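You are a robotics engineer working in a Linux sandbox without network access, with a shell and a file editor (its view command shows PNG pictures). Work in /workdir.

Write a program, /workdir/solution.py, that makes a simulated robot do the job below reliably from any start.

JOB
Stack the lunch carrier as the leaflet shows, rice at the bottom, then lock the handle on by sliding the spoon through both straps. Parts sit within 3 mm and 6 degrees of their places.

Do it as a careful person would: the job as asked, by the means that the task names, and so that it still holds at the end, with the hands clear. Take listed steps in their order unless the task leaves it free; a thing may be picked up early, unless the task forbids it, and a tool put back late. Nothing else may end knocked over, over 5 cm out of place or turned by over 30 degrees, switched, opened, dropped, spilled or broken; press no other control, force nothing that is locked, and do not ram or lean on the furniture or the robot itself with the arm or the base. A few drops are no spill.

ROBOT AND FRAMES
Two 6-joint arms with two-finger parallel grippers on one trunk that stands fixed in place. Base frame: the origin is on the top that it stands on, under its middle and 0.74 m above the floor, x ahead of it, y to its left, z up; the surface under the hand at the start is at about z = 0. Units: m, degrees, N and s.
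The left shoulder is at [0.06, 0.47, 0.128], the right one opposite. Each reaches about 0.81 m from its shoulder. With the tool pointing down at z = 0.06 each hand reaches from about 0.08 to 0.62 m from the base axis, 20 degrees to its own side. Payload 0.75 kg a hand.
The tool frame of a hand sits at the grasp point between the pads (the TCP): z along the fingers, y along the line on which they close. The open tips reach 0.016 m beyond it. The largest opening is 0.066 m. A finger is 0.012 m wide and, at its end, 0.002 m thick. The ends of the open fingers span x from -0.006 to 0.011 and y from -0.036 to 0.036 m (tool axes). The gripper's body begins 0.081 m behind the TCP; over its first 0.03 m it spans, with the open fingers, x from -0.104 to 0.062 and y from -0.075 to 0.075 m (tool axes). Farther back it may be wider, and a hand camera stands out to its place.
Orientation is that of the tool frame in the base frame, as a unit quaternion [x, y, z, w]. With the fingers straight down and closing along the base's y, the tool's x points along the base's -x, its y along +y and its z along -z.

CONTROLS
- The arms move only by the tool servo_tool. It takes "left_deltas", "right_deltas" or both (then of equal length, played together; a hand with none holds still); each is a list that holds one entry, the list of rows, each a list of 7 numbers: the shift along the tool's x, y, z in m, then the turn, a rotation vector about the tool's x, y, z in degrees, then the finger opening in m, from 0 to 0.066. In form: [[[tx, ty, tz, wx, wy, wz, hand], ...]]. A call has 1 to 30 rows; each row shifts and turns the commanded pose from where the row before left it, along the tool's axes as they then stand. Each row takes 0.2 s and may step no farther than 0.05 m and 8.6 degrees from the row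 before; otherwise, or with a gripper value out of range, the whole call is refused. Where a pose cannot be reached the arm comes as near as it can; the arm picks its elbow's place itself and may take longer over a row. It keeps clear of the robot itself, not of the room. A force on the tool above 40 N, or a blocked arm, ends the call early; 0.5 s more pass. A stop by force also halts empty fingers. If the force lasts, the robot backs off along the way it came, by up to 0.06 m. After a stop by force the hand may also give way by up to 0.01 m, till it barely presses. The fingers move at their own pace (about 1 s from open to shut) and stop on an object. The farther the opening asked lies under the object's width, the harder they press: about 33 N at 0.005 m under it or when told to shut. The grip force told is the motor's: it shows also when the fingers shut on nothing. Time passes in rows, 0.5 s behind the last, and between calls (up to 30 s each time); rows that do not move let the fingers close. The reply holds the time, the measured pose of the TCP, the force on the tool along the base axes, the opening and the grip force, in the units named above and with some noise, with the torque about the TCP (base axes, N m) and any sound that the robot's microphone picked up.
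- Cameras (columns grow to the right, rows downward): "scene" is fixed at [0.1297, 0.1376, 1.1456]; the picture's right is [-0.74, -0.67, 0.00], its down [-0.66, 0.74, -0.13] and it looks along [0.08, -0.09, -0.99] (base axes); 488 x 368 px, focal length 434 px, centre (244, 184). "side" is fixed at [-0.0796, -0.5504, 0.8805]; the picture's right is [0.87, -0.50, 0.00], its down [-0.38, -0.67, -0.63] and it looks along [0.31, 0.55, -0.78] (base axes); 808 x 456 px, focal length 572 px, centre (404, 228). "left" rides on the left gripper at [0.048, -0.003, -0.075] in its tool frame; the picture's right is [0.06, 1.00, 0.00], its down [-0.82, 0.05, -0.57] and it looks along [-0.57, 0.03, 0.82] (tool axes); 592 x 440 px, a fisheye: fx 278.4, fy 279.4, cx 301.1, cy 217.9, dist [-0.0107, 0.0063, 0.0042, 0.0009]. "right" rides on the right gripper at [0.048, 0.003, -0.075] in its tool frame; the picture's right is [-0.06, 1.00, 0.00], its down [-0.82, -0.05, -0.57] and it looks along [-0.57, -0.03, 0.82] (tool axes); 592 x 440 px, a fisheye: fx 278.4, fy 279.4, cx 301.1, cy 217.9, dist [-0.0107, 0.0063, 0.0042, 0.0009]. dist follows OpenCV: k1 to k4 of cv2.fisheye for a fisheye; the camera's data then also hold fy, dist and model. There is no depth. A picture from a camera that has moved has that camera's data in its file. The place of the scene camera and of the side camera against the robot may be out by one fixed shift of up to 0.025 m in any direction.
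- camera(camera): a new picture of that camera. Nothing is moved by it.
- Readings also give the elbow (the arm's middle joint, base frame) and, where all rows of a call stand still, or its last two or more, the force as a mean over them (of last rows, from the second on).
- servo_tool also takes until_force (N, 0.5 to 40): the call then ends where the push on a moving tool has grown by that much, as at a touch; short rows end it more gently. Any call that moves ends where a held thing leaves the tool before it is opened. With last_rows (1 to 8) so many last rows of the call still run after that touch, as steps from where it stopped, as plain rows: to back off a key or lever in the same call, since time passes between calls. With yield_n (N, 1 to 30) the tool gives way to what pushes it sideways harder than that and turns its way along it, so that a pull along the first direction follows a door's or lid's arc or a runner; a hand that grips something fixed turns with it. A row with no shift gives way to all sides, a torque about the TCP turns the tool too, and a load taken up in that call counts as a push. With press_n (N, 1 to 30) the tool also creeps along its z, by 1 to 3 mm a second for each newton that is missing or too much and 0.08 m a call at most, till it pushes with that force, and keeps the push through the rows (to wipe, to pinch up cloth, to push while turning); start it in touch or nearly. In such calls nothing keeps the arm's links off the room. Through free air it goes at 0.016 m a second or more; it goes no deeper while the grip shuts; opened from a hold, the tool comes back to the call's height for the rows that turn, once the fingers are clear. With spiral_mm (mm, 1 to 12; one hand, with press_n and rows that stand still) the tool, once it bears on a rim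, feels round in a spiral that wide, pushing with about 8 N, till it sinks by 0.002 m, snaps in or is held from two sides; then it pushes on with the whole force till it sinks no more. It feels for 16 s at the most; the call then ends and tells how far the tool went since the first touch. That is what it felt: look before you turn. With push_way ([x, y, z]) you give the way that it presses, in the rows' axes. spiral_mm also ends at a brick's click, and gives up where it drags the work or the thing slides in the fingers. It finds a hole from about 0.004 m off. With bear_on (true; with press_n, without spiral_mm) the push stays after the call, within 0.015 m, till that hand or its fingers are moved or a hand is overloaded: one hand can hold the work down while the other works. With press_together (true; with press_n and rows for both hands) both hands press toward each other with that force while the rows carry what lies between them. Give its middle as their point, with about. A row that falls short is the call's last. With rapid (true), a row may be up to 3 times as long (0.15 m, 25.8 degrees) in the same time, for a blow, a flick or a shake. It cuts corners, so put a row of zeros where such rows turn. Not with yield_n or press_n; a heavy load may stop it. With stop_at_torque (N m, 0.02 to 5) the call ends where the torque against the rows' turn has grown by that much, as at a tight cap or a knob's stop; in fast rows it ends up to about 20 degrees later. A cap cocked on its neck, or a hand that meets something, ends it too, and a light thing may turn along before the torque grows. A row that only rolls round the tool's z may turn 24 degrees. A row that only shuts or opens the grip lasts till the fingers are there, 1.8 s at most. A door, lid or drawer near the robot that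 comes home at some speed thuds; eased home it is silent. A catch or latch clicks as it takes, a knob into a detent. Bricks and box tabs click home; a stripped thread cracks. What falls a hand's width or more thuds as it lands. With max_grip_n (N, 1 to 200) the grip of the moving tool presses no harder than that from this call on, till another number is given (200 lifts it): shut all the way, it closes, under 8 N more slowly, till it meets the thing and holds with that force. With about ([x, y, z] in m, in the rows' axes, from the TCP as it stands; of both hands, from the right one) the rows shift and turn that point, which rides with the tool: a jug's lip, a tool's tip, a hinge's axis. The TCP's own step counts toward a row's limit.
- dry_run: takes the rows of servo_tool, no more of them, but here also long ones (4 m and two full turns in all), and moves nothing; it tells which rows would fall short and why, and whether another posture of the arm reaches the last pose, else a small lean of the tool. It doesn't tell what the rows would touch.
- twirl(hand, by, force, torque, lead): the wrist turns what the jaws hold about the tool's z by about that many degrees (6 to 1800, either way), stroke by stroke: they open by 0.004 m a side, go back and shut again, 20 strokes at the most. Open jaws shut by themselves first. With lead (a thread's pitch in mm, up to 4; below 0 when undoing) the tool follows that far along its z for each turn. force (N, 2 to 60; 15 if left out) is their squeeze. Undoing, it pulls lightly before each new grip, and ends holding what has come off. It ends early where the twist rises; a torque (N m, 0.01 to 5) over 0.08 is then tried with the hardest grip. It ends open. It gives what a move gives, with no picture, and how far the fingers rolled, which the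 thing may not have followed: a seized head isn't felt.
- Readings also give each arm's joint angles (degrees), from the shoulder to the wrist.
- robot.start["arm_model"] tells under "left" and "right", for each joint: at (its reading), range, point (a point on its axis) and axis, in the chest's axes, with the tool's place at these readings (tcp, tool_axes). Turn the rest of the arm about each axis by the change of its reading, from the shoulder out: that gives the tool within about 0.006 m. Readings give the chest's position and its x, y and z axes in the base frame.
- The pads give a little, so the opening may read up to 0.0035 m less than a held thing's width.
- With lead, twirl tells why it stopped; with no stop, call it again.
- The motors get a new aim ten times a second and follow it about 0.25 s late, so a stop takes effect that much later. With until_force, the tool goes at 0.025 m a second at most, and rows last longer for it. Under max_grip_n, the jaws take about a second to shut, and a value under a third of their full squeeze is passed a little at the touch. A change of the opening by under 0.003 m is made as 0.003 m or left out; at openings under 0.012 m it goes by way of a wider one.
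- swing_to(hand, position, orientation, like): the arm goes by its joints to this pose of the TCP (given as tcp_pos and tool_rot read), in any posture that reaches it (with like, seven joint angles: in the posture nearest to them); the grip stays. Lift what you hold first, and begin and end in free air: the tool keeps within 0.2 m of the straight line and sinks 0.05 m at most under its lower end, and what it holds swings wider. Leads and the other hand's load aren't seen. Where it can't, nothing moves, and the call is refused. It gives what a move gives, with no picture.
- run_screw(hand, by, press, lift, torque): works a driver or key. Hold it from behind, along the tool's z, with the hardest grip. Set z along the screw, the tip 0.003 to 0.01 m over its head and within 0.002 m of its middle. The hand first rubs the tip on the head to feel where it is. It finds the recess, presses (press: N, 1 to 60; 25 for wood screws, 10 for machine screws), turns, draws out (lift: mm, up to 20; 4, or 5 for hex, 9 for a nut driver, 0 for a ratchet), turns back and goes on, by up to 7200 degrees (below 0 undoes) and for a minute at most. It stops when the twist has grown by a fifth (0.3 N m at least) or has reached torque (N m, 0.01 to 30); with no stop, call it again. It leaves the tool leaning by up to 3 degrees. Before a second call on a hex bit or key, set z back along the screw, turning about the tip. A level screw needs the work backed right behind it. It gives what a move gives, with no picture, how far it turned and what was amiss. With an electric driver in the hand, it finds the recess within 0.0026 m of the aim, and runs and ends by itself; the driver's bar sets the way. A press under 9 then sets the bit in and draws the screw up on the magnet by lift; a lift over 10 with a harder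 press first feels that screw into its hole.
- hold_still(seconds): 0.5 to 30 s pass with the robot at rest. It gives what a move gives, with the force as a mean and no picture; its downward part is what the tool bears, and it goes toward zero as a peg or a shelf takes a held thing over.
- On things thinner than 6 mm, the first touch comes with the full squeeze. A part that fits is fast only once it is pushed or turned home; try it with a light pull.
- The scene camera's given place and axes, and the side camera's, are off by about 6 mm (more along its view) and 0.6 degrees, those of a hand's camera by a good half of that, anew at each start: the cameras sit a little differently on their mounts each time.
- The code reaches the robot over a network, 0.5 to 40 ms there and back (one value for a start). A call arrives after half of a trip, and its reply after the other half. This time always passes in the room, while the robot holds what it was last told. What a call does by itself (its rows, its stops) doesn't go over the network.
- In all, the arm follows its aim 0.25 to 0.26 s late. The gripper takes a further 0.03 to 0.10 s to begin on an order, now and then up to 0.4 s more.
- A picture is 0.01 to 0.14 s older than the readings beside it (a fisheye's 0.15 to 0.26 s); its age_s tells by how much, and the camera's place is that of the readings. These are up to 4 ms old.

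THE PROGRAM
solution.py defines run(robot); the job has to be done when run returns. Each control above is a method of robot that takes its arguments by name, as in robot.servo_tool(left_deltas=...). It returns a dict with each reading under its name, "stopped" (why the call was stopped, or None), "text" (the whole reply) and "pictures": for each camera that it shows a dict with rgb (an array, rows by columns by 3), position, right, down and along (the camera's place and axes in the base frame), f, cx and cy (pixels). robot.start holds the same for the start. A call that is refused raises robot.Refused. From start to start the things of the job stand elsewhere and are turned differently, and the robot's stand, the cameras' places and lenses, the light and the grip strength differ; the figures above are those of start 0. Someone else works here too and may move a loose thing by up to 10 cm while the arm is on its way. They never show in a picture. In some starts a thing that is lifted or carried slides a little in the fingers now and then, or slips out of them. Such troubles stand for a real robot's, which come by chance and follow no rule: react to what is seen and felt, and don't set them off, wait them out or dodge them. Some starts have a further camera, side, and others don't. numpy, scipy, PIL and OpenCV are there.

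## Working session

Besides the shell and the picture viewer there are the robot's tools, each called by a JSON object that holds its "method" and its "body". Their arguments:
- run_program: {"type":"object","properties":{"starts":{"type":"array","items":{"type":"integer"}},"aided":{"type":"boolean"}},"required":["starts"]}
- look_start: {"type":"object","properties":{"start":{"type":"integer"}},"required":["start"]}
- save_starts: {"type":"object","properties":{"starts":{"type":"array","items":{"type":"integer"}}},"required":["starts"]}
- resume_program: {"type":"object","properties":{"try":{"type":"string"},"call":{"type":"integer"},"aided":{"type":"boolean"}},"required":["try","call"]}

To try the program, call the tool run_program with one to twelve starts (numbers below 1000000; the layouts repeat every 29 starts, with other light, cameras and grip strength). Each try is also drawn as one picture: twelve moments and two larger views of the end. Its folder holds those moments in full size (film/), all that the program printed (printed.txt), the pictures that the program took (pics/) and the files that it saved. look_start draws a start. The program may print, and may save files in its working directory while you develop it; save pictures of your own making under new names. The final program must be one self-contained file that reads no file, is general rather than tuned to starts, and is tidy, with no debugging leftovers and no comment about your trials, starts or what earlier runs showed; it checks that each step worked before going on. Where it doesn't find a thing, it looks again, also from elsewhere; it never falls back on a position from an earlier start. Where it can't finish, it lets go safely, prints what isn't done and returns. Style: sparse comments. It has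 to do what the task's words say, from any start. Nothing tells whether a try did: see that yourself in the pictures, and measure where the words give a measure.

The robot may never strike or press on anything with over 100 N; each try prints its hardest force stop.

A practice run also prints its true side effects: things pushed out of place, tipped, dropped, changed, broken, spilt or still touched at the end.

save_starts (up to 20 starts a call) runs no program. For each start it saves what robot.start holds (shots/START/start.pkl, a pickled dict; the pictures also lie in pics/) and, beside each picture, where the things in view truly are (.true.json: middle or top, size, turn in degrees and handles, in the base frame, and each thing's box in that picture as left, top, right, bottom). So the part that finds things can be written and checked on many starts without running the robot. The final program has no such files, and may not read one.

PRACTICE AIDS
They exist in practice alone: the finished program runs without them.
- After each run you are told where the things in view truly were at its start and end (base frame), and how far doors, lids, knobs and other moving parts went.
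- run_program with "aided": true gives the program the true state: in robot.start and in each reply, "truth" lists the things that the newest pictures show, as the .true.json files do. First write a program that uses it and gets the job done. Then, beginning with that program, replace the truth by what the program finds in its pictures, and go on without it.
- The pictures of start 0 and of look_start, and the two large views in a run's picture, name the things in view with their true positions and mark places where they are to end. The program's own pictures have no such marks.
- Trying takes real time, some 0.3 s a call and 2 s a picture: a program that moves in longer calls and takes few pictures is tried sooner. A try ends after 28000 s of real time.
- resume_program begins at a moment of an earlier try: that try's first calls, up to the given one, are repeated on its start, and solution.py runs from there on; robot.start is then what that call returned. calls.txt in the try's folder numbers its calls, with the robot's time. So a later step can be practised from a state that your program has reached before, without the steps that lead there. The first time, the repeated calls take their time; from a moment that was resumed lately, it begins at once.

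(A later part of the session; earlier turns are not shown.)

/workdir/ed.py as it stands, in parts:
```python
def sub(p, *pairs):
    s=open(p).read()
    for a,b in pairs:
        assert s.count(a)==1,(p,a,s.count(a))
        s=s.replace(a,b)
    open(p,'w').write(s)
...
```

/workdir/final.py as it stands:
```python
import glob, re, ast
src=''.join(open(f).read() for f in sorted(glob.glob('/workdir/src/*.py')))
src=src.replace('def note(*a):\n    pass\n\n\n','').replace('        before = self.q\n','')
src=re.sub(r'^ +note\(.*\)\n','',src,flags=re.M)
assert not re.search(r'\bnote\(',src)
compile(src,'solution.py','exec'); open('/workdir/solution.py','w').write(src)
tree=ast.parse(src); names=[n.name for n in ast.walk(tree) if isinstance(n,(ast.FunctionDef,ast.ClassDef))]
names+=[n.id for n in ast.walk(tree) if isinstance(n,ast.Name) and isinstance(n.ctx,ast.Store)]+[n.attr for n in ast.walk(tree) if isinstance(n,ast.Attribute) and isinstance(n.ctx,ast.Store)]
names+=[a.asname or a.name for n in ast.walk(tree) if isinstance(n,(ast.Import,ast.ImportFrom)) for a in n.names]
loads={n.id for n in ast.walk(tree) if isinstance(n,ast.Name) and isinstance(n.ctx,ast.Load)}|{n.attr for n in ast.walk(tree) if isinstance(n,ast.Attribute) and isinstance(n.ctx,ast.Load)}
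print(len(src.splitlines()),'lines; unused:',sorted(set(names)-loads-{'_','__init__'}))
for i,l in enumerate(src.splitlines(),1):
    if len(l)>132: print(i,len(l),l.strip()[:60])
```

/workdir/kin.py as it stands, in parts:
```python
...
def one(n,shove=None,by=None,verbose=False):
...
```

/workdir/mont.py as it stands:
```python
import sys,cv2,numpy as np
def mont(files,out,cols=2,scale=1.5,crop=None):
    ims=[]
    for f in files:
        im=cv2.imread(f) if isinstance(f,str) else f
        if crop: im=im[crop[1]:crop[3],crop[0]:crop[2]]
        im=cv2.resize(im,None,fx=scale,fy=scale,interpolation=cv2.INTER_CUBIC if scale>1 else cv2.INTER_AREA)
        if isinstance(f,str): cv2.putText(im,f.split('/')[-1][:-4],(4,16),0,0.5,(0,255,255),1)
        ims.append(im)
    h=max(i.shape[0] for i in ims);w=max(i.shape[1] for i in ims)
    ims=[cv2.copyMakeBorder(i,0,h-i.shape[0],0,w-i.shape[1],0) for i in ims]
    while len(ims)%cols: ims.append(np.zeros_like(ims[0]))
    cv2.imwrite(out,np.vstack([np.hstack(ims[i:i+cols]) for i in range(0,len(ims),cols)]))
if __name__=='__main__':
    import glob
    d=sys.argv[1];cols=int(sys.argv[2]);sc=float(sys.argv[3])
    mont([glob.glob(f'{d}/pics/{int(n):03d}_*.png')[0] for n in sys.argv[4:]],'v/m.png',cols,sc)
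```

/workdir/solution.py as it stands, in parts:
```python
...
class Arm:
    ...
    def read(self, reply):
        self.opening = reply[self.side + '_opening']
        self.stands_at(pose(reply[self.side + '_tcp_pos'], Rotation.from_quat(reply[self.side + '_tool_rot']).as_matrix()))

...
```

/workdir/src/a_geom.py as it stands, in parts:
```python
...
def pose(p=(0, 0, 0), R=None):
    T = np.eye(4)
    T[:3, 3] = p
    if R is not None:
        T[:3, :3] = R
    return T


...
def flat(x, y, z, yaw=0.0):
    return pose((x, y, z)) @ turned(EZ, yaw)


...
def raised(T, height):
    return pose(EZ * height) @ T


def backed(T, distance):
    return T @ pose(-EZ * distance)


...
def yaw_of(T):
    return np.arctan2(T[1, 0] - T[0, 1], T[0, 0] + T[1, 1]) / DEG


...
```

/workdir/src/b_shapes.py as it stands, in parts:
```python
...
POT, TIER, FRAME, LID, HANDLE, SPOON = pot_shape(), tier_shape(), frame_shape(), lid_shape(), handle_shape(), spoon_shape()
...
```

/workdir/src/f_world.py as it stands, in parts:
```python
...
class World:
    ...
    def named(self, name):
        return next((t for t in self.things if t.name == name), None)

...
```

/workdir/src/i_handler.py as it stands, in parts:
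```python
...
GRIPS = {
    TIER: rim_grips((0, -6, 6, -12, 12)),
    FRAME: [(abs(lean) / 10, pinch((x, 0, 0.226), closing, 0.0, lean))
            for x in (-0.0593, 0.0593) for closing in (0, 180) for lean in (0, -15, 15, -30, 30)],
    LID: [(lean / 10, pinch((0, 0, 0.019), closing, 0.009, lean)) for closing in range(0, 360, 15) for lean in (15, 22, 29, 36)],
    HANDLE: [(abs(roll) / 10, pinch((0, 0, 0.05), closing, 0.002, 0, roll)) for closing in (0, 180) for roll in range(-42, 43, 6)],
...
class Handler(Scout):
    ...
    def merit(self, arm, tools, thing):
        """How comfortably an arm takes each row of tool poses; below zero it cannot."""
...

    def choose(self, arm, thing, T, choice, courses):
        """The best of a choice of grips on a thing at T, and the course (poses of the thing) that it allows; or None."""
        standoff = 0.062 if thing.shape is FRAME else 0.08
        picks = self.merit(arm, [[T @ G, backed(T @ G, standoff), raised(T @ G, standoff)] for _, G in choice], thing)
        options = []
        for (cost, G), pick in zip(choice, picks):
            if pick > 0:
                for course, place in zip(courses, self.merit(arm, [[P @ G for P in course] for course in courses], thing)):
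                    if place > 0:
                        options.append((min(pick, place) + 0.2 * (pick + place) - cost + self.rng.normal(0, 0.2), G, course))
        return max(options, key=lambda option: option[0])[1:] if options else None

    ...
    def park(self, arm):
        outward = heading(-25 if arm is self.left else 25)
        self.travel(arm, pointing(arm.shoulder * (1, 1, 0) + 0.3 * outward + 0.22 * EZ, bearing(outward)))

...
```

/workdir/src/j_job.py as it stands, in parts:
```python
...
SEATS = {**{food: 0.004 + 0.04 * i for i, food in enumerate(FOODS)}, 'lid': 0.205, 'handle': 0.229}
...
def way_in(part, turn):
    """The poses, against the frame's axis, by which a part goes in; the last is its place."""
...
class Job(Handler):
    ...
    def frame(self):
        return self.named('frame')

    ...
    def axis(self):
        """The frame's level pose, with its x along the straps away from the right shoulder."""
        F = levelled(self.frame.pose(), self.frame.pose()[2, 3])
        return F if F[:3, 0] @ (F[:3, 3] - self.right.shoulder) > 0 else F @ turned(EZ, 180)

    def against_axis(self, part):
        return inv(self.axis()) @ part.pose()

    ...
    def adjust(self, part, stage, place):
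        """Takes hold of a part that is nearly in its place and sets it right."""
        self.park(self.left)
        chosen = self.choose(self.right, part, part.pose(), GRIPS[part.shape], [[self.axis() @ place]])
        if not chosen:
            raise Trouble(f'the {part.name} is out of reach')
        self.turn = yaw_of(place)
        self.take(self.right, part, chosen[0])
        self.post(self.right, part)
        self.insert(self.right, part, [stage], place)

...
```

```bash
cd /workdir && export OMP_NUM_THREADS=1 OPENBLAS_NUM_THREADS=1 && cp -r src src_ctx7 && cat ed.py && cat dev.py | head -40 && cat > t40.py <<'EOF'
from kin import *
import kin
for n in sys.argv[1:]:
    j=one(int(n))
    h=j.named('handle'); T=h.pose(); arm=j.right
    j.park(j.left)
    for tools,name in (([lambda G:T@G],'at'),([lambda G:backed(T@G,.08)],'backed'),([lambda G:raised(T@G,.08)],'raised')):
        print(name, j.merit(arm,[[f(G) for f in tools] for _,G in GRIPS[HANDLE]],h).round(0).astype(int))
EOF
python t40.py 16
```

```text
def sub(p, *pairs):
    s=open(p).read()
    for a,b in pairs:
        assert s.count(a)==1,(p,a,s.count(a))
        s=s.replace(a,b)
    open(p,'w').write(s)
def cut(p,a,b,new):
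    s=open(p).read(); i=s.index(a); j=s.index(b,i) if b else len(s); open(p,'w').write(s[:i]+new+s[j:])
import glob, pickle, json, time, sys
import numpy as np
np.set_printoptions(precision=4, suppress=True, linewidth=200)
for _f in sorted(glob.glob('/workdir/src/*.py')): exec(compile(open(_f).read(), _f, 'exec'))
from mont import mont
def tilt_of(T): return np.arccos(np.clip(T[2, 2], -1, 1)) / DEG
def overlay(view, items, k=2, box=None, colour=(0, 255, 255), step=3.0):
    im = cv2.resize(np.ascontiguousarray(view.image[..., ::-1].clip(0,255).astype(np.uint8)), None, fx=k, fy=k, interpolation=cv2.INTER_CUBIC)
    for it in items:
        shape, T = it[:2]; col = it[2] if len(it) > 2 else colour
        P = view.outline(shape, T, step)[:, :3]
        for u, v in (view.pixels(carry(T, P)) + .5) * k - .5:
            cv2.circle(im, (int(u * 16), int(v * 16)), 12 if k < 4 else 20, col, -1, cv2.LINE_AA, 4)
    if box is not None:
        x0, y0, x1, y1 = (np.array(box).clip(0) * k).astype(int); im = im[y0:y1, x0:x1]
    return im
def crop_of(view, shape, T, m=12):
    uv = view.pixels(carry(T, view.outline(shape, T)[:, :3])); return np.r_[uv.min(0) - m, uv.max(0) + m]
SPOON_Z = 0.0043
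def true_pose(t):
    n = t['name']; x, y, z = t['centre']
    z0 = z - t['size'][2] / 2
    if 'board' in n: z0 = 0
    if 'spoon' in n: z0 += SPOON_Z
    return flat(x, y, z0, t['yaw'])
def shape_of(n):
    return TIER if 'tier' in n else FRAME if 'frame' in n else LID if 'lid' in n else HANDLE if 'handle' in n else SPOON if 'spoon' in n else BOARD if 'board' in n else None
def things(truth): return {t['name']: t for t in truth}
def load(run):
    return pickle.load(open(glob.glob(f'/workdir/runs/{run:03d}_*')[0] + '/log.pkl', 'rb'))
def dark_mask(view):
    g = cv2.GaussianBlur(view.rgb.astype(np.float32), (0, 0), 1.5)
    m = ((g.max(2) < 70) & (g.max(2) - g.min(2) < 16)).astype(np.uint8); m[:140] = 0
    m = cv2.morphologyEx(m, cv2.MORPH_OPEN, np.ones((7, 7)))
    view.clear[cv2.dilate(m, np.ones((7, 7))) > 0] = 0
def loadd(d): return pickle.load(open(f'/workdir/runs/{d}/log.pkl', 'rb'))

def unpack(r):
    r = dict(r)
    if r.get('pictures'): r['pictures'] = {c: dict(p, rgb=cv2.imdecode(p['rgb'], 1)) for c, p in r['pictures'].items()}
16 ok 10s rows500s pics135 [0.24 0.1 ] fram:l rice:l samb:l koot:l bean:l beet:l lid:r hand:r spoo:r
at [-33 -29 -24 -19 -19 -19 -19 -19 -19 -19 -19 -19   4  10  10  10  10   4 -19 -19 -19 -19 -19 -19 -19 -19 -19 -24 -29 -33]
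backed [-36 -31 -27 -23 -19 -19 -19 -19 -19 -19 -19 -19  -9  10  10  10  10  -9 -19 -19 -19 -19 -19 -19 -19 -19 -23 -27 -31 -36]
raised [-38 -34 -29 -24 -20 -19 -19 -19 -19 -19 -19 -19 -19 -19  -2  -2 -19 -19 -19 -19 -19 -19 -19 -19 -19 -20 -24 -29 -34 -38]
```

```bash
cd /workdir && export OMP_NUM_THREADS=1 OPENBLAS_NUM_THREADS=1 && python - <<'EOF'
from ed import *
sub('src/i_handler.py',
 ("def choose(self, arm, thing, T, choice, courses):","def choose(self, arm, thing, T, choice, courses, lifted=True):"),
 ("backed(T @ G, standoff), raised(T @ G, standoff)] for _, G in choice], thing)","backed(T @ G, standoff), raised(T @ G, lifted * standoff)] for _, G in choice], thing)"))
sub('src/j_job.py',
 ("GRIPS[part.shape], [[self.axis() @ place]])","GRIPS[part.shape], [[self.axis() @ place]], lifted=False)"))
EOF
cat > t40.py <<'EOF'
from kin import *
import kin, io, contextlib
for n in sys.argv[1:]:
    with contextlib.redirect_stdout(io.StringIO()) as o: j=one(int(n))
    res=[o.getvalue().split()[1]]
    h=j.named('handle'); s=j.named('spoon')
    place = flat(0, 0, SEATS['handle'], 180 * round(yaw_of(j.against_axis(h)) / 180))
    for f in (lambda: j.adjust(h, raised(place,.0015), place), lambda: j.adjust(s,*way_in(s,0)[-2:])):
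        try: f(); res.append('ok')
        except Trouble as t: res.append(str(t))
    print(n,res,j.frame.pose()[:2,3].round(2),flush=True)
EOF
(python t40.py $(seq 0 2 28) > /tmp/a1.txt 2>&1 & python t40.py $(seq 1 2 28) > /tmp/a2.txt 2>&1; wait); cat /tmp/a1.txt /tmp/a2.txt | sort -n
```

```text
0 ['ok', 'ok', 'ok'] [0.28 0.06]
1 ['ok', 'ok', 'ok'] [0.28 0.05]
2 ['ok', 'ok', 'ok'] [0.28 0.04]
3 ['ok', 'ok', 'ok'] [0.28 0.05]
4 ['ok', 'ok', 'ok'] [0.28 0.05]
5 ['ok', 'ok', 'ok'] [0.28 0.05]
6 ['ok', 'ok', 'ok'] [0.28 0.04]
7 ['ok', 'ok', 'ok'] [0.27 0.04]
8 ['ok', 'ok', 'ok'] [0.28 0.05]
9 ['ok', 'ok', 'ok'] [0.28 0.05]
10 ['ok', 'ok', 'ok'] [0.28 0.06]
11 ['ok', 'ok', 'ok'] [0.28 0.05]
12 ['ok', 'ok', 'ok'] [0.28 0.06]
13 ['ok', 'ok', 'ok'] [0.28 0.05]
14 ['ok', 'ok', 'ok'] [0.28 0.07]
15 ['ok', 'ok', 'ok'] [0.28 0.04]
16 ['ok', 'ok', 'ok'] [0.24 0.1 ]
17 ['ok', 'ok', 'ok'] [0.28 0.05]
18 ['ok', 'ok', 'ok'] [0.27 0.04]
19 ['ok', 'ok', 'ok'] [0.28 0.05]
20 ['ok', 'ok', 'ok'] [0.28 0.08]
21 ['ok', 'ok', 'ok'] [0.28 0.05]
22 ['ok', 'ok', 'ok'] [0.28 0.05]
23 ['ok', 'ok', 'ok'] [0.28 0.05]
24 ['ok', 'ok', 'ok'] [0.28 0.05]
25 ['ok', 'ok', 'ok'] [0.28 0.05]
26 ['ok', 'ok', 'ok'] [0.28 0.07]
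27 ['ok', 'ok', 'ok'] [0.28 0.05]
28 ['ok', 'ok', 'ok'] [0.28 0.05]
```

```bash
cd /workdir && python final.py && wc solution.py && python -c "import ast;ast.parse(open('solution.py').read())" && grep -n "note(\|truth\|open(" solution.py; head -30 solution.py; cp solution.py final_v2.py
```

```text
1755 lines; unused: ['run']
1346 133 return grips(arm, arm.held) and any(self.see(view, arm.held,
 1755 10132 82684 solution.py
"""Stacks the lunch carrier and locks its handle on with the spoon.

Shapes are fitted to the edges in the hand cameras' pictures; one hand carries each part in while the other watches.
"""
from contextlib import contextmanager
from functools import cached_property
from itertools import combinations

import cv2
import numpy as np
from scipy.linalg import block_diag, eigh
from scipy.sparse.csgraph import dijkstra
from scipy.spatial import ConvexHull
from scipy.spatial.transform import Rotation

DEG = np.pi / 180
EX, EY, EZ = np.eye(3)


def unit(v):
    return v / (np.linalg.norm(v, axis=-1, keepdims=True) + 1e-12)


def spin(v):
    return Rotation.from_rotvec(v).as_matrix()


def rotvec(R):
    return Rotation.from_matrix(R).as_rotvec()
```

{"method": "run_program", "body": {"starts": [2921,2922,2923,2924,2925,2926,2927,2928,2929,2933,2945,2946]}}

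```text
start 2921: the program ran to its end; ended at 938 s after 632 calls; force stops 0; side effects: none; picture: runs/025_start2921/film.png
truly, at the start (base frame, m): carrier frame middle [0.377, 0.071, 0.124], turned -6.0 degrees; rice tier middle [0.426, 0.285, 0.031], turned 179.0 degrees; sambar tier middle [0.202, -0.068, 0.03], turned -30.0 degrees; kootu tier middle [0.225, 0.423, 0.031], turned -67.0 degrees; beans tier middle [0.198, 0.202, 0.029], turned -153.0 degrees; beetroot tier middle [0.407, 0.504, 0.029], turned 56.0 degrees; carrier lid middle [0.332, -0.351, 0.019], turned -23.0 degrees; carrier handle middle [0.385, -0.115, 0.037], turned -90.0 degrees; locking spoon middle [0.453, -0.223, 0.019], turned -90.0 degrees; lunch carrier leaflet middle [0.621, 0.117, 0.133], turned -91.0 degrees; draining board middle [0.349, 0.342, 0.004], turned -92.0 degrees; draining board middle [0.345, -0.185, 0.01], turned -90.0 degrees
truly, at the end (base frame, m): carrier frame middle [0.284, 0.057, 0.124], turned 67.0 degrees; rice tier middle [0.284, 0.056, 0.027], turned 67.0 degrees; sambar tier middle [0.284, 0.055, 0.067], turned -114.0 degrees; kootu tier middle [0.284, 0.055, 0.107], turned 66.0 degrees; beans tier middle [0.284, 0.055, 0.147], turned -113.0 degrees; beetroot tier middle [0.284, 0.056, 0.187], turned -114.0 degrees; carrier lid middle [0.284, 0.057, 0.216], turned 89.0 degrees; carrier handle middle [0.284, 0.057, 0.258], turned -114.0 degrees; locking spoon middle [0.275, 0.038, 0.231], turned -113.0 degrees; draining board middle [0.349, 0.342, 0.004], turned -92.0 degrees; draining board middle [0.345, -0.185, 0.01], turned -90.0 degrees; lunch carrier leaflet middle [0.621, 0.117, 0.133], turned -91.0 degrees
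the spoon is caught on its way in
the spoon is caught on its way in
the carrier is stacked and locked

start 2922: the program ran to its end; ended at 813 s after 503 calls; force stops 0; side effects: none; picture: runs/025_start2922/film.png
truly, at the start (base frame, m): carrier frame middle [0.247, 0.084, 0.124], turned 133.0 degrees; rice tier middle [0.416, 0.274, 0.031], turned -93.0 degrees; sambar tier middle [0.231, -0.1, 0.031], turned -101.0 degrees; kootu tier middle [0.254, 0.465, 0.031], turned 87.0 degrees; beans tier middle [0.285, 0.292, 0.031], turned 96.0 degrees; beetroot tier middle [0.361, 0.455, 0.031], turned 54.0 degrees; carrier lid middle [0.334, -0.312, 0.02], turned 174.0 degrees; carrier handle middle [0.385, -0.111, 0.037], turned -89.0 degrees; locking spoon middle [0.454, -0.218, 0.019], turned -89.0 degrees; draining board middle [0.346, -0.182, 0.01], turned -89.0 degrees; lunch carrier leaflet middle [0.621, 0.066, 0.133], turned -91.0 degrees; draining board middle [0.349, 0.358, 0.004], turned -93.0 degrees
truly, at the end (base frame, m): carrier frame middle [0.287, 0.059, 0.124], turned 68.0 degrees; rice tier middle [0.287, 0.058, 0.027], turned 68.0 degrees; sambar tier middle [0.288, 0.059, 0.067], turned -112.0 degrees; kootu tier middle [0.288, 0.058, 0.107], turned 68.0 degrees; beans tier middle [0.287, 0.058, 0.147], turned -112.0 degrees; beetroot tier middle [0.287, 0.058, 0.187], turned 67.0 degrees; carrier lid middle [0.288, 0.058, 0.216], turned 2.0 degrees; carrier handle middle [0.287, 0.058, 0.258], turned -112.0 degrees; locking spoon middle [0.278, 0.037, 0.231], turned -112.0 degrees; draining board middle [0.349, 0.358, 0.004], turned -93.0 degrees; draining board middle [0.346, -0.182, 0.01], turned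 -89.0 degrees; spice box lid middle [0.4, -0.38, -0.142], turned -90.0 degrees; draining board middle [0.35, -0.38, -0.176], turned -90.0 degrees; lunch carrier leaflet middle [0.621, 0.066, 0.133], turned -91.0 degrees
the beans is not where it was
the carrier is stacked and locked

start 2923: the program ran to its end; ended at 739 s after 434 calls; force stops 0; side effects: none; picture: runs/025_start2923/film.png
truly, at the start (base frame, m): carrier frame middle [0.31, 0.08, 0.124], turned -90.0 degrees; rice tier middle [0.373, 0.245, 0.031], turned 90.0 degrees; sambar tier middle [0.247, -0.082, 0.031], turned 148.0 degrees; kootu tier middle [0.222, 0.446, 0.031], turned 82.0 degrees; beans tier middle [0.202, 0.244, 0.03], turned 69.0 degrees; beetroot tier middle [0.444, 0.497, 0.031], turned 139.0 degrees; carrier lid middle [0.32, -0.269, 0.02], turned -8.0 degrees; carrier handle middle [0.393, -0.12, 0.037], turned -91.0 degrees; locking spoon middle [0.459, -0.229, 0.019], turned -91.0 degrees; draining board middle [0.345, 0.345, 0.004], turned -90.0 degrees; lunch carrier leaflet middle [0.615, 0.047, 0.133], turned -88.0 degrees; draining board middle [0.352, -0.189, 0.01], turned -91.0 degrees
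truly, at the end (base frame, m): carrier frame middle [0.284, 0.053, 0.124], turned -113.0 degrees; rice tier middle [0.284, 0.053, 0.027], turned 67.0 degrees; sambar tier middle [0.285, 0.053, 0.067], turned -113.0 degrees; kootu tier middle [0.285, 0.052, 0.107], turned -113.0 degrees; beans tier middle [0.284, 0.052, 0.147], turned -113.0 degrees; beetroot tier middle [0.283, 0.053, 0.187], turned -113.0 degrees; carrier lid middle [0.283, 0.053, 0.216], turned -135.0 degrees; carrier handle middle [0.284, 0.054, 0.258], turned -113.0 degrees; locking spoon middle [0.274, 0.033, 0.231], turned -113.0 degrees; draining board middle [0.345, 0.345, 0.004], turned -90.0 degrees; draining board middle [0.352, -0.189, 0.01], turned -91.0 degrees; lunch carrier leaflet middle [0.615, 0.047, 0.133], turned -88.0 degrees
the carrier is stacked and locked

start 2924: the program ran to its end; ended at 730 s after 432 calls; force stops 0; side effects: none; picture: runs/025_start2924/film.png
truly, at the start (base frame, m): carrier frame middle [0.308, 0.084, 0.124], turned 45.0 degrees; rice tier middle [0.403, 0.264, 0.031], turned -92.0 degrees; sambar tier middle [0.263, -0.104, 0.031], turned -89.0 degrees; kootu tier middle [0.237, 0.516, 0.029], turned -58.0 degrees; beans tier middle [0.173, 0.266, 0.028], turned -31.0 degrees; beetroot tier middle [0.422, 0.505, 0.03], turned 43.0 degrees; carrier lid middle [0.308, -0.302, 0.02], turned 100.0 degrees; carrier handle middle [0.376, -0.112, 0.037], turned -89.0 degrees; locking spoon middle [0.446, -0.218, 0.019], turned -89.0 degrees; draining board middle [0.337, -0.183, 0.01], turned -89.0 degrees; lunch carrier leaflet middle [0.62, 0.071, 0.133], turned -85.0 degrees; draining board middle [0.334, 0.346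, 0.004], turned -92.0 degrees
truly, at the end (base frame, m): carrier frame middle [0.285, 0.06, 0.124], turned 67.0 degrees; rice tier middle [0.285, 0.059, 0.027], turned -113.0 degrees; sambar tier middle [0.286, 0.059, 0.067], turned -113.0 degrees; kootu tier middle [0.286, 0.058, 0.107], turned 67.0 degrees; beans tier middle [0.285, 0.059, 0.147], turned 67.0 degrees; beetroot tier middle [0.285, 0.058, 0.187], turned -113.0 degrees; carrier lid middle [0.286, 0.058, 0.216], turned 48.0 degrees; carrier handle middle [0.286, 0.061, 0.258], turned -113.0 degrees; locking spoon middle [0.277, 0.04, 0.231], turned -113.0 degrees; draining board middle [0.334, 0.346, 0.004], turned -92.0 degrees; draining board middle [0.337, -0.183, 0.01], turned -89.0 degrees; lunch carrier leaflet middle [0.62, 0.071, 0.133], turned -85.0 degrees
the carrier is stacked and locked

start 2925: the program ran to its end; ended at 765 s after 470 calls; force stops 0; side effects: none; picture: runs/025_start2925/film.png
truly, at the start (base frame, m): carrier frame middle [0.326, 0.087, 0.124], turned 176.0 degrees; rice tier middle [0.426, 0.254, 0.031], turned -31.0 degrees; sambar tier middle [0.27, -0.108, 0.031], turned -88.0 degrees; kootu tier middle [0.225, 0.453, 0.031], turned 110.0 degrees; beans tier middle [0.23, 0.274, 0.031], turned -1.0 degrees; beetroot tier middle [0.474, 0.509, 0.029], turned -60.0 degrees; carrier lid middle [0.289, -0.331, 0.02], turned -82.0 degrees; carrier handle middle [0.383, -0.113, 0.037], turned -88.0 degrees; locking spoon middle [0.455, -0.218, 0.019], turned -88.0 degrees; lunch carrier leaflet middle [0.635, 0.069, 0.133], turned -89.0 degrees; draining board middle [0.345, 0.345, 0.004], turned -90.0 degrees; draining board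 middle [0.345, -0.185, 0.01], turned -88.0 degrees
truly, at the end (base frame, m): carrier frame middle [0.273, 0.044, 0.124], turned -113.0 degrees; rice tier middle [0.273, 0.043, 0.027], turned 67.0 degrees; sambar tier middle [0.274, 0.043, 0.067], turned 67.0 degrees; kootu tier middle [0.274, 0.043, 0.107], turned -113.0 degrees; beans tier middle [0.273, 0.042, 0.147], turned -113.0 degrees; beetroot tier middle [0.272, 0.043, 0.187], turned -113.0 degrees; carrier lid middle [0.272, 0.044, 0.216], turned -138.0 degrees; carrier handle middle [0.273, 0.043, 0.258], turned -113.0 degrees; locking spoon middle [0.264, 0.022, 0.231], turned -113.0 degrees; draining board middle [0.345, 0.345, 0.004], turned -90.0 degrees; draining board middle [0.345, -0.185, 0.01], turned -88.0 degrees; lunch carrier leaflet middle [0.635, 0.069, 0.133], turned -89.0 degrees
the sambar is not where it was
the carrier is stacked and locked

start 2926: the program ran to its end; ended at 816 s after 487 calls; force stops 0; side effects: none; picture: runs/025_start2926/film.png
truly, at the start (base frame, m): carrier frame middle [0.299, 0.091, 0.124], turned 128.0 degrees; rice tier middle [0.398, 0.295, 0.031], turned -102.0 degrees; sambar tier middle [0.235, -0.093, 0.031], turned -38.0 degrees; kootu tier middle [0.261, 0.478, 0.031], turned -3.0 degrees; beans tier middle [0.257, 0.325, 0.031], turned -102.0 degrees; beetroot tier middle [0.48, 0.423, 0.031], turned 169.0 degrees; carrier lid middle [0.235, -0.289, 0.02], turned -75.0 degrees; carrier handle middle [0.394, -0.109, 0.037], turned -94.0 degrees; locking spoon middle [0.455, -0.221, 0.019], turned -94.0 degrees; draining board middle [0.35, -0.176, 0.01], turned -94.0 degrees; lunch carrier leaflet middle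 [0.631, 0.003, 0.133], turned -91.0 degrees; draining board middle [0.344, 0.388, 0.004], turned -102.0 degrees
truly, at the end (base frame, m): carrier frame middle [0.283, 0.07, 0.124], turned 71.0 degrees; rice tier middle [0.284, 0.069, 0.027], turned 71.0 degrees; sambar tier middle [0.284, 0.069, 0.067], turned -109.0 degrees; kootu tier middle [0.284, 0.068, 0.107], turned 70.0 degrees; beans tier middle [0.284, 0.069, 0.147], turned 70.0 degrees; beetroot tier middle [0.284, 0.069, 0.187], turned -110.0 degrees; carrier lid middle [0.282, 0.069, 0.216], turned 147.0 degrees; carrier handle middle [0.283, 0.07, 0.258], turned -110.0 degrees; locking spoon middle [0.275, 0.049, 0.231], turned -109.0 degrees; draining board middle [0.344, 0.388, 0.004], turned -102.0 degrees; draining board middle [0.35, -0.176, 0.01], turned -94.0 degrees
the left arm stopped in row 5 (left hand): the held thing left the tool; the commanded pose is now the measured one
the carrier is stacked and locked

start 2927: the program ran to its end; ended at 820 s after 496 calls; force stops 0; side effects: none; picture: runs/025_start2927/film.png
truly, at the start (base frame, m): carrier frame middle [0.336, 0.068, 0.124], turned 81.0 degrees; rice tier middle [0.427, 0.27, 0.031], turned 97.0 degrees; sambar tier middle [0.238, -0.117, 0.031], turned -167.0 degrees; kootu tier middle [0.244, 0.467, 0.031], turned 96.0 degrees; beans tier middle [0.25, 0.296, 0.031], turned -97.0 degrees; beetroot tier middle [0.464, 0.485, 0.031], turned -154.0 degrees; carrier lid middle [0.346, -0.269, 0.02], turned 80.0 degrees; carrier handle middle [0.385, -0.115, 0.037], turned -90.0 degrees; locking spoon middle [0.453, -0.223, 0.019], turned -90.0 degrees; draining board middle [0.345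, -0.185, 0.01], turned -90.0 degrees; lunch carrier leaflet middle [0.624, 0.09, 0.133], turned -86.0 degrees; draining board middle [0.332, 0.367, 0.004], turned -97.0 degrees
truly, at the end (base frame, m): carrier frame middle [0.281, 0.052, 0.124], turned 68.0 degrees; rice tier middle [0.281, 0.051, 0.027], turned -113.0 degrees; sambar tier middle [0.282, 0.051, 0.067], turned 68.0 degrees; kootu tier middle [0.282, 0.051, 0.107], turned -112.0 degrees; beans tier middle [0.282, 0.052, 0.147], turned -112.0 degrees; beetroot tier middle [0.282, 0.051, 0.187], turned 67.0 degrees; carrier lid middle [0.282, 0.052, 0.216], turned -9.0 degrees; carrier handle middle [0.282, 0.053, 0.258], turned -113.0 degrees; locking spoon middle [0.274, 0.033, 0.231], turned -112.0 degrees; draining board middle [0.332, 0.367, 0.004], turned -97.0 degrees; draining board middle [0.345, -0.185, 0.01], turned -90.0 degrees; spice box lid middle [0.4, -0.38, -0.142], turned -90.0 degrees; draining board middle [0.35, -0.38, -0.176], turned -90.0 degrees; lunch carrier leaflet middle [0.624, 0.09, 0.133], turned -86.0 degrees
the carrier is stacked and locked

start 2928: the program ran to its end; ended at 798 s after 492 calls; force stops 0; side effects: none; picture: runs/025_start2928/film.png
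truly, at the start (base frame, m): carrier frame middle [0.334, 0.098, 0.124], turned -174.0 degrees; rice tier middle [0.421, 0.271, 0.031], turned 93.0 degrees; sambar tier middle [0.254, -0.106, 0.031], turned 163.0 degrees; kootu tier middle [0.259, 0.492, 0.031], turned -84.0 degrees; beans tier middle [0.212, 0.276, 0.029], turned 4.0 degrees; beetroot tier middle [0.438, 0.484, 0.031], turned 40.0 degrees; carrier lid middle [0.264, -0.315, 0.02], turned -146.0 degrees; carrier handle middle [0.385, -0.115, 0.037], turned -90.0 degrees; locking spoon middle [0.453, -0.222, 0.019], turned -90.0 degrees; draining board middle [0.345, -0.185, 0.01], turned -90.0 degrees; lunch carrier leaflet middle [0.638, -0.007, 0.133], turned -92.0 degrees; draining board middle [0.349, 0.358, 0.004], turned -82.0 degrees
truly, at the end (base frame, m): carrier frame middle [0.283, 0.051, 0.124], turned -112.0 degrees; rice tier middle [0.284, 0.05, 0.027], turned 68.0 degrees; sambar tier middle [0.284, 0.051, 0.067], turned 68.0 degrees; kootu tier middle [0.284, 0.05, 0.107], turned 68.0 degrees; beans tier middle [0.284, 0.05, 0.147], turned -112.0 degrees; beetroot tier middle [0.284, 0.05, 0.187], turned -112.0 degrees; carrier lid middle [0.283, 0.051, 0.216], turned 86.0 degrees; carrier handle middle [0.284, 0.052, 0.258], turned -112.0 degrees; locking spoon middle [0.276, 0.029, 0.231], turned -112.0 degrees; draining board middle [0.349, 0.358, 0.004], turned -82.0 degrees; draining board middle [0.345, -0.185, 0.01], turned -90.0 degrees
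the beans is not where it was
the carrier is stacked and locked

start 2929: the program ran to its end; ended at 736 s after 433 calls; force stops 0; side effects: none; picture: runs/025_start2929/film.png
truly, at the start (base frame, m): carrier frame middle [0.329, 0.071, 0.124], turned 164.0 degrees; rice tier middle [0.426, 0.239, 0.031], turned 81.0 degrees; sambar tier middle [0.259, -0.103, 0.031], turned -88.0 degrees; kootu tier middle [0.222, 0.424, 0.031], turned -69.0 degrees; beans tier middle [0.23, 0.256, 0.031], turned -76.0 degrees; beetroot tier middle [0.488, 0.444, 0.03], turned -153.0 degrees; carrier lid middle [0.235, -0.318, 0.02], turned 113.0 degrees; carrier handle middle [0.372, -0.109, 0.037], turned -88.0 degrees; locking spoon middle [0.444, -0.214, 0.019], turned -88.0 degrees; lunch carrier leaflet middle [0.641, 0.128, 0.133], turned -91.0 degrees; draining board middle [0.347, 0.343, 0.004], turned -90.0 degrees; draining board middle [0.334, -0.18, 0.01], turned -88.0 degrees; draining board middle [0.35, -0.38, -0.176], turned -90.0 degrees
truly, at the end (base frame, m): carrier frame middle [0.275, 0.053, 0.124], turned -113.0 degrees; rice tier middle [0.276, 0.053, 0.027], turned 67.0 degrees; sambar tier middle [0.276, 0.053, 0.067], turned -113.0 degrees; kootu tier middle [0.276, 0.053, 0.107], turned 67.0 degrees; beans tier middle [0.275, 0.053, 0.147], turned 67.0 degrees; beetroot tier middle [0.276, 0.054, 0.187], turned -113.0 degrees; carrier lid middle [0.275, 0.055, 0.216], turned -136.0 degrees; carrier handle middle [0.276, 0.054, 0.258], turned -113.0 degrees; locking spoon middle [0.266, 0.033, 0.231], turned -113.0 degrees; draining board middle [0.347, 0.343, 0.004], turned -90.0 degrees; draining board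 middle [0.334, -0.18, 0.01], turned -88.0 degrees; lunch carrier leaflet middle [0.641, 0.128, 0.133], turned -91.0 degrees; draining board middle [0.35, -0.38, -0.176], turned -90.0 degrees
the carrier is stacked and locked

start 2933: the program ran to its end; ended at 744 s after 439 calls; force stops 0; side effects: none; picture: runs/025_start2933/film.png
truly, at the start (base frame, m): carrier frame middle [0.31, 0.08, 0.124], turned -90.0 degrees; rice tier middle [0.434, 0.255, 0.031], turned 81.0 degrees; sambar tier middle [0.207, -0.084, 0.03], turned -35.0 degrees; kootu tier middle [0.223, 0.485, 0.031], turned -108.0 degrees; beans tier middle [0.278, 0.294, 0.031], turned -99.0 degrees; beetroot tier middle [0.438, 0.469, 0.031], turned 107.0 degrees; carrier lid middle [0.314, -0.297, 0.02], turned 35.0 degrees; carrier handle middle [0.385, -0.115, 0.037], turned -90.0 degrees; locking spoon middle [0.453, -0.223, 0.019], turned -90.0 degrees; lunch carrier leaflet middle [0.627, 0.074, 0.133], turned -93.0 degrees; draining board middle [0.332, 0.354, 0.004], turned -90.0 degrees; draining board middle [0.345, -0.185, 0.01], turned -90.0 degrees
truly, at the end (base frame, m): carrier frame middle [0.278, 0.051, 0.124], turned -113.0 degrees; rice tier middle [0.279, 0.051, 0.027], turned -113.0 degrees; sambar tier middle [0.279, 0.05, 0.067], turned -113.0 degrees; kootu tier middle [0.279, 0.05, 0.107], turned 67.0 degrees; beans tier middle [0.279, 0.051, 0.147], turned -113.0 degrees; beetroot tier middle [0.278, 0.051, 0.187], turned -113.0 degrees; carrier lid middle [0.279, 0.05, 0.216], turned -125.0 degrees; carrier handle middle [0.278, 0.051, 0.258], turned -113.0 degrees; locking spoon middle [0.269, 0.03, 0.231], turned -113.0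 degrees; draining board middle [0.332, 0.354, 0.004], turned -90.0 degrees; draining board middle [0.345, -0.185, 0.01], turned -90.0 degrees; lunch carrier leaflet middle [0.627, 0.074, 0.133], turned -93.0 degrees
the carrier is stacked and locked

start 2945: the program ran to its end; ended at 744 s after 447 calls; force stops 0; side effects: none; picture: runs/025_start2945/film.png
truly, at the start (base frame, m): carrier frame middle [0.21, 0.133, 0.124], turned 9.0 degrees; rice tier middle [0.367, 0.101, 0.023], turned 91.0 degrees; sambar tier middle [0.149, -0.055, 0.029], turned -176.0 degrees; kootu tier middle [0.248, 0.538, 0.031], turned -146.0 degrees; beans tier middle [0.247, 0.315, 0.031], turned 49.0 degrees; beetroot tier middle [0.44, 0.546, 0.03], turned -40.0 degrees; carrier lid middle [0.241, -0.284, 0.02], turned -164.0 degrees; carrier handle middle [0.335, -0.065, 0.037], turned -90.0 degrees; locking spoon middle [0.403, -0.172, 0.019], turned -90.0 degrees; draining board middle [0.295, -0.135, 0.01], turned -90.0 degrees; lunch carrier leaflet middle [0.58, 0.13, 0.133], turned -90.0 degrees; draining board middle [0.315, 0.419, 0.004], turned -83.0 degrees
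truly, at the end (base frame, m): carrier frame middle [0.239, 0.099, 0.124], turned 73.0 degrees; rice tier middle [0.239, 0.098, 0.027], turned -107.0 degrees; sambar tier middle [0.24, 0.098, 0.067], turned -107.0 degrees; kootu tier middle [0.24, 0.098, 0.107], turned 73.0 degrees; beans tier middle [0.241, 0.098, 0.147], turned -107.0 degrees; beetroot tier middle [0.241, 0.099, 0.187], turned -107.0 degrees; carrier lid middle [0.241, 0.098, 0.216], turned -45.0 degrees; carrier handle middle [0.239, 0.1, 0.258], turned -107.0 degrees; locking spoon middle [0.232, 0.079, 0.231], turned -107.0 degrees; draining board middle [0.315, 0.419, 0.004], turned -83.0 degrees; draining board middle [0.295, -0.135, 0.01], turned -90.0 degrees; lunch carrier leaflet middle [0.58, 0.13, 0.133], turned -90.0 degrees
the carrier is stacked and locked

start 2946: the program ran to its end; ended at 770 s after 497 calls; force stops 0; side effects: none; picture: runs/025_start2946/film.png
truly, at the start (base frame, m): carrier frame middle [0.352, 0.08, 0.124], turned -11.0 degrees; rice tier middle [0.417, 0.265, 0.031], turned -90.0 degrees; sambar tier middle [0.254, -0.085, 0.031], turned -107.0 degrees; kootu tier middle [0.253, 0.402, 0.031], turned 1.0 degrees; beans tier middle [0.201, 0.218, 0.029], turned -83.0 degrees; beetroot tier middle [0.45, 0.51, 0.029], turned 107.0 degrees; carrier lid middle [0.347, -0.273, 0.02], turned 115.0 degrees; carrier handle middle [0.385, -0.115, 0.037], turned -90.0 degrees; locking spoon middle [0.453, -0.223, 0.019], turned -90.0 degrees; draining board middle [0.345, -0.185, 0.01], turned -90.0 degrees; lunch carrier leaflet middle [0.621, 0.14, 0.133], turned -86.0 degrees; draining board middle [0.345, 0.345, 0.004],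 turned -90.0 degrees
truly, at the end (base frame, m): carrier frame middle [0.274, 0.048, 0.124], turned 68.0 degrees; rice tier middle [0.275, 0.048, 0.027], turned -113.0 degrees; sambar tier middle [0.275, 0.047, 0.067], turned 68.0 degrees; kootu tier middle [0.274, 0.047, 0.107], turned 67.0 degrees; beans tier middle [0.274, 0.047, 0.147], turned -112.0 degrees; beetroot tier middle [0.274, 0.048, 0.187], turned 67.0 degrees; carrier lid middle [0.275, 0.048, 0.216], turned 1.0 degrees; carrier handle middle [0.274, 0.048, 0.258], turned -113.0 degrees; locking spoon middle [0.266, 0.028, 0.231], turned -112.0 degrees; draining board middle [0.345, 0.345, 0.004], turned -90.0 degrees; draining board middle [0.345, -0.185, 0.01], turned -90.0 degrees; lunch carrier leaflet middle [0.621, 0.14, 0.133], turned -86.0 degrees
the spoon is caught on its way in
the carrier is stacked and locked
```

View /workdir/runs/025_start2921/film.png

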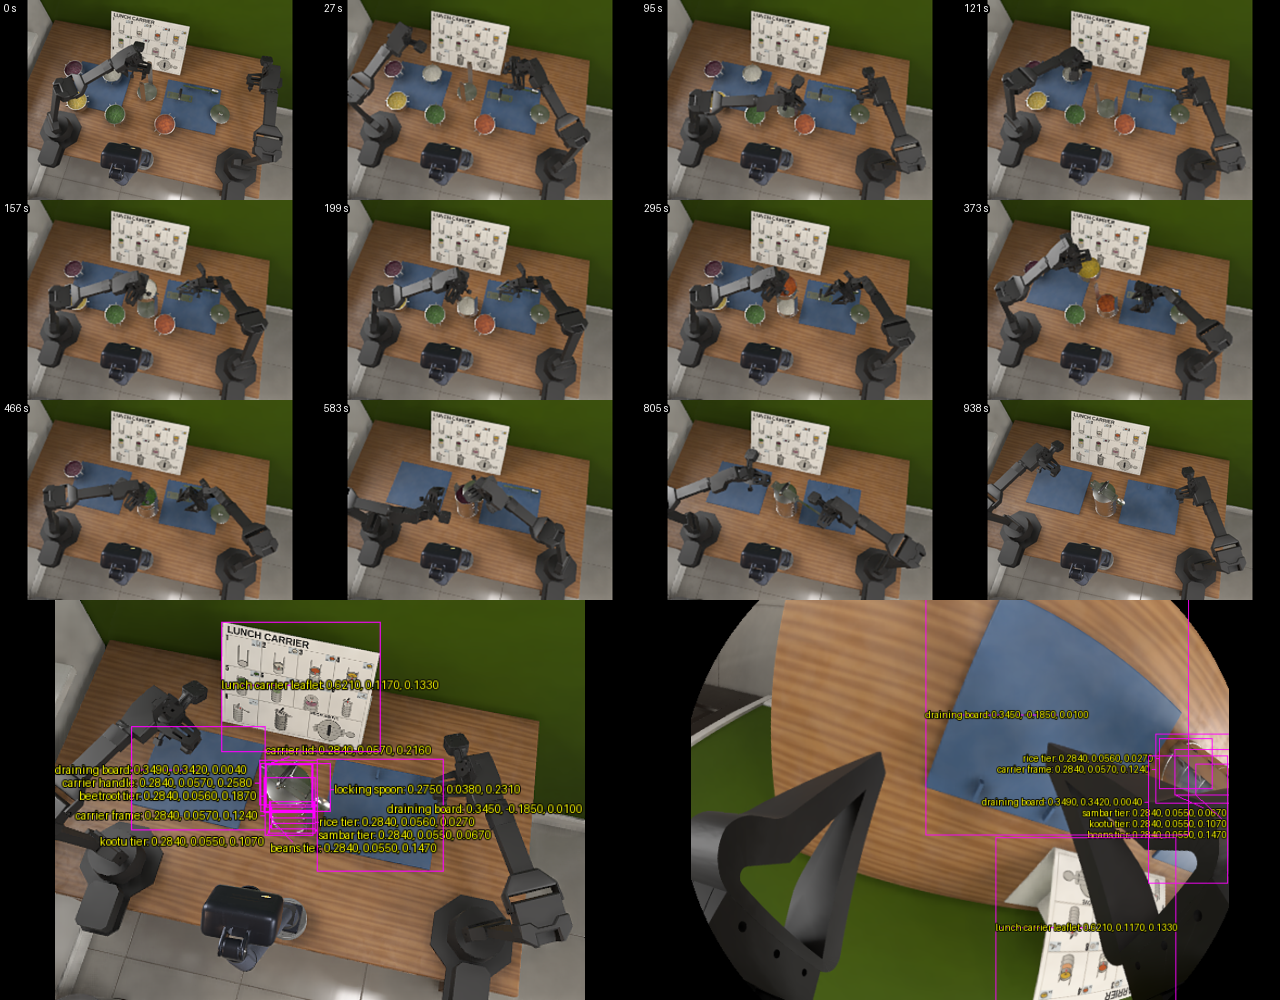

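View /workdir/runs/025_start2926/film.png

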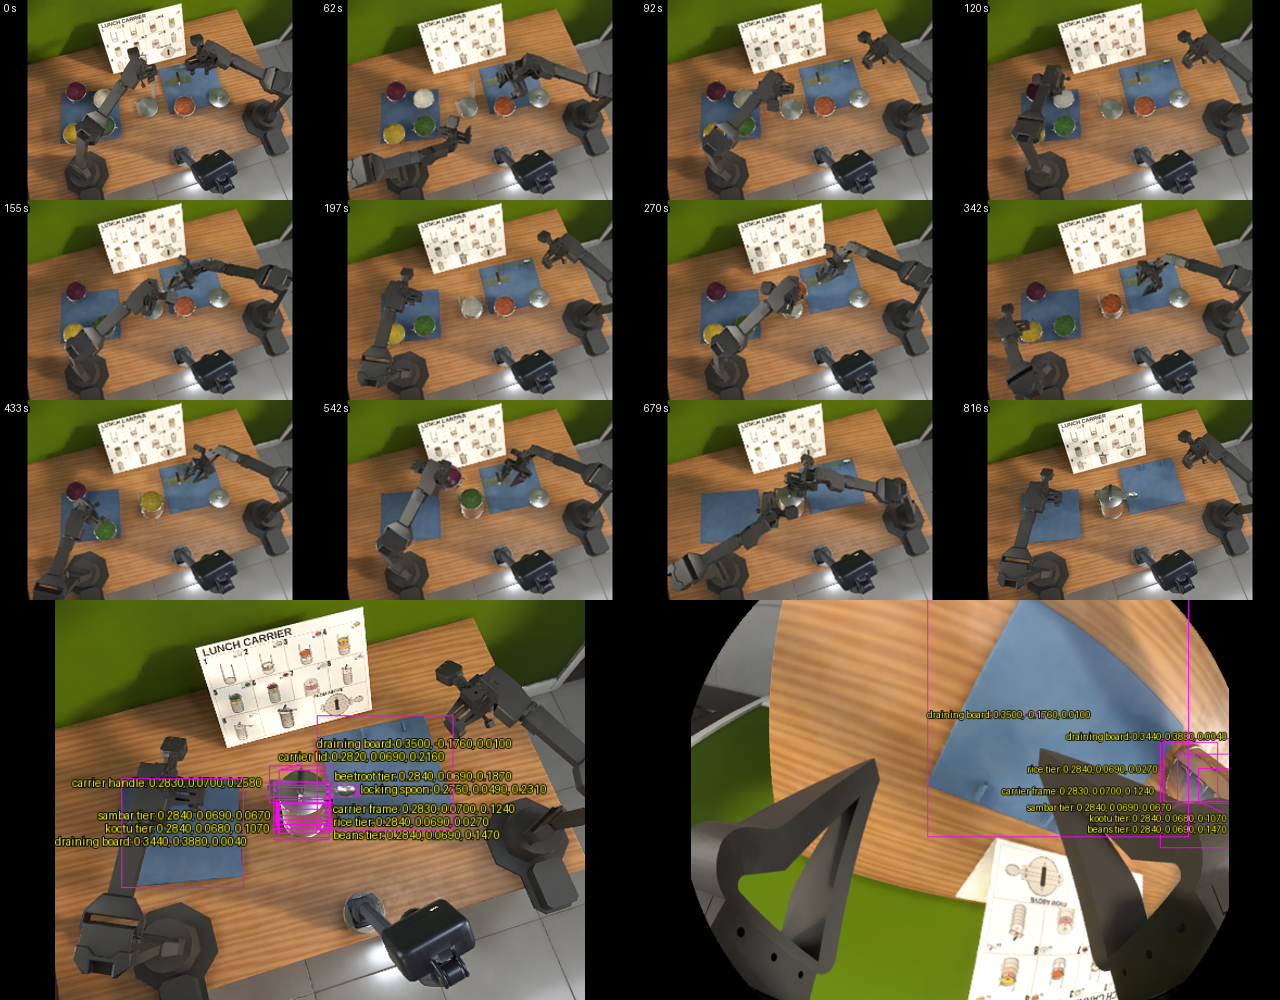

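```bash
cd /workdir; ls runs/025_start2926 runs/025_start2926/film; ls runs/025_start2926/pics | head -5; grep -n -i "left the tool\|thud\|sound" runs/025_*/calls.txt | cut -c1-250 | head -20; head -5 runs/025_start2926/calls.txt | cut -c1-200
```

```text
runs/025_start2926:
calls.txt
film
film.png
pics
printed.txt
solution.py

runs/025_start2926/film:
00_0s.png
01_62s.png
02_92s.png
03_120s.png
04_155s.png
05_197s.png
06_270s.png
07_342s.png
08_433s.png
09_542s.png
10_679s.png
11_816s.png
000_left.json
000_left.png
000_right.json
000_right.png
000_scene.json
1 1.0 s servo_tool
2 2.7 s servo_tool
3 3.6 s servo_tool
4 5.0 s servo_tool
5 8.2 s servo_tool
```

```bash
cd /workdir && cat > t41.py <<'EOF'
import numpy as np
D={
2921:"284 57 124 67;284 56 27 67;284 55 67 -114;284 55 107 66;284 55 147 -113;284 56 187 -114;284 57 216 89;284 57 258 -114;275 38 231 -113",
2922:"287 59 124 68;287 58 27 68;288 59 67 -112;288 58 107 68;287 58 147 -112;287 58 187 67;288 58 216 2;287 58 258 -112;278 37 231 -112",
2923:"284 53 124 -113;284 53 27 67;285 53 67 -113;285 52 107 -113;284 52 147 -113;283 53 187 -113;283 53 216 -135;284 54 258 -113;274 33 231 -113",
2924:"285 60 124 67;285 59 27 -113;286 59 67 -113;286 58 107 67;285 59 147 67;285 58 187 -113;286 58 216 48;286 61 258 -113;277 40 231 -113",
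2925:"273 44 124 -113;273 43 27 67;274 43 67 67;274 43 107 -113;273 42 147 -113;272 43 187 -113;272 44 216 -138;273 43 258 -113;264 22 231 -113",
2926:"283 70 124 71;284 69 27 71;284 69 67 -109;284 68 107 70;284 69 147 70;284 69 187 -110;282 69 216 147;283 70 258 -110;275 49 231 -109",
2927:"281 52 124 68;281 51 27 -113;282 51 67 68;282 51 107 -112;282 52 147 -112;282 51 187 67;282 52 216 -9;282 53 258 -113;274 33 231 -112",
2928:"283 51 124 -112;284 50 27 68;284 51 67 68;284 50 107 68;284 50 147 -112;284 50 187 -112;283 51 216 86;284 52 258 -112;276 29 231 -112",
2929:"275 53 124 -113;276 53 27 67;276 53 67 -113;276 53 107 67;275 53 147 67;276 54 187 -113;275 55 216 -136;276 54 258 -113;266 33 231 -113",
2933:"278 51 124 -113;279 51 27 -113;279 50 67 -113;279 50 107 67;279 51 147 -113;278 51 187 -113;279 50 216 -125;278 51 258 -113;269 30 231 -113",
2945:"239 99 124 73;239 98 27 -107;240 98 67 -107;240 98 107 73;241 98 147 -107;241 99 187 -107;241 98 216 -45;239 100 258 -107;232 79 231 -107",
2946:"274 48 124 68;275 48 27 -113;275 47 67 68;274 47 107 67;274 47 147 -112;274 48 187 67;275 48 216 1;274 48 258 -113;266 28 231 -112"}
for n,s in D.items():
    a=np.array([list(map(float,r.split())) for r in s.split(';')]); f=a[0]; yaw=np.radians(f[3]%180); u=np.array([np.cos(yaw),np.sin(yaw)])
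    off=np.linalg.norm(a[1:8,:2]-f[:2],axis=1); sp=np.linalg.norm(a[8,:2]-(f[:2]-22.4*u))
    turn=np.abs((a[[1,2,3,4,5,7,8],3]-f[3]+90)%180-90)
    print(n,'max off %.1f mm, spoon %.1f mm, max turn %.0f deg'%(off.max(),sp,turn.max()), 'z ok',(a[1:,2]==[27,67,107,147,187,216,258,231]).all())
EOF
python t41.py
python - <<'EOF'
import glob,cv2,numpy as np
ims=[]
for d in sorted(glob.glob('/workdir/runs/025_*')):
    f=sorted(glob.glob(d+'/pics/*_left.png')); im=cv2.imread(f[-1]); print(d[-4:],len(f),f[-1][-12:])
    im=cv2.resize(im[0:330,76:516],(440,330)); cv2.putText(im,d[-4:],(5,20),0,.7,(0,255,255),2); ims.append(im)
cv2.imwrite('/workdir/v/m.png',np.vstack([np.hstack(ims[i:i+4]) for i in (0,4,8)]))
EOF
cmp solution.py runs/025_start2926/solution.py && echo same
```

```text
2921 max off 2.0 mm, spoon 1.6 mm, max turn 1 deg z ok True
2922 max off 1.4 mm, spoon 1.4 mm, max turn 1 deg z ok True
2923 max off 1.4 mm, spoon 1.4 mm, max turn 0 deg z ok True
2924 max off 2.2 mm, spoon 1.0 mm, max turn 0 deg z ok True
2925 max off 2.0 mm, spoon 1.4 mm, max turn 0 deg z ok True
2926 max off 2.2 mm, spoon 0.7 mm, max turn 1 deg z ok True
2927 max off 1.4 mm, spoon 2.3 mm, max turn 1 deg z ok True
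2928 max off 1.4 mm, spoon 1.9 mm, max turn 0 deg z ok True
2929 max off 2.0 mm, spoon 0.7 mm, max turn 0 deg z ok True
2933 max off 1.4 mm, spoon 0.5 mm, max turn 0 deg z ok True
2945 max off 2.2 mm, spoon 1.5 mm, max turn 0 deg z ok True
2946 max off 1.4 mm, spoon 0.9 mm, max turn 1 deg z ok True
2921 138 678_left.png
2922 111 546_left.png
2923 94 476_left.png
2924 96 472_left.png
2925 99 514_left.png
2926 104 529_left.png
2927 103 539_left.png
2928 104 535_left.png
2929 92 473_left.png
2933 96 480_left.png
2945 98 488_left.png
2946 107 540_left.png
same
```

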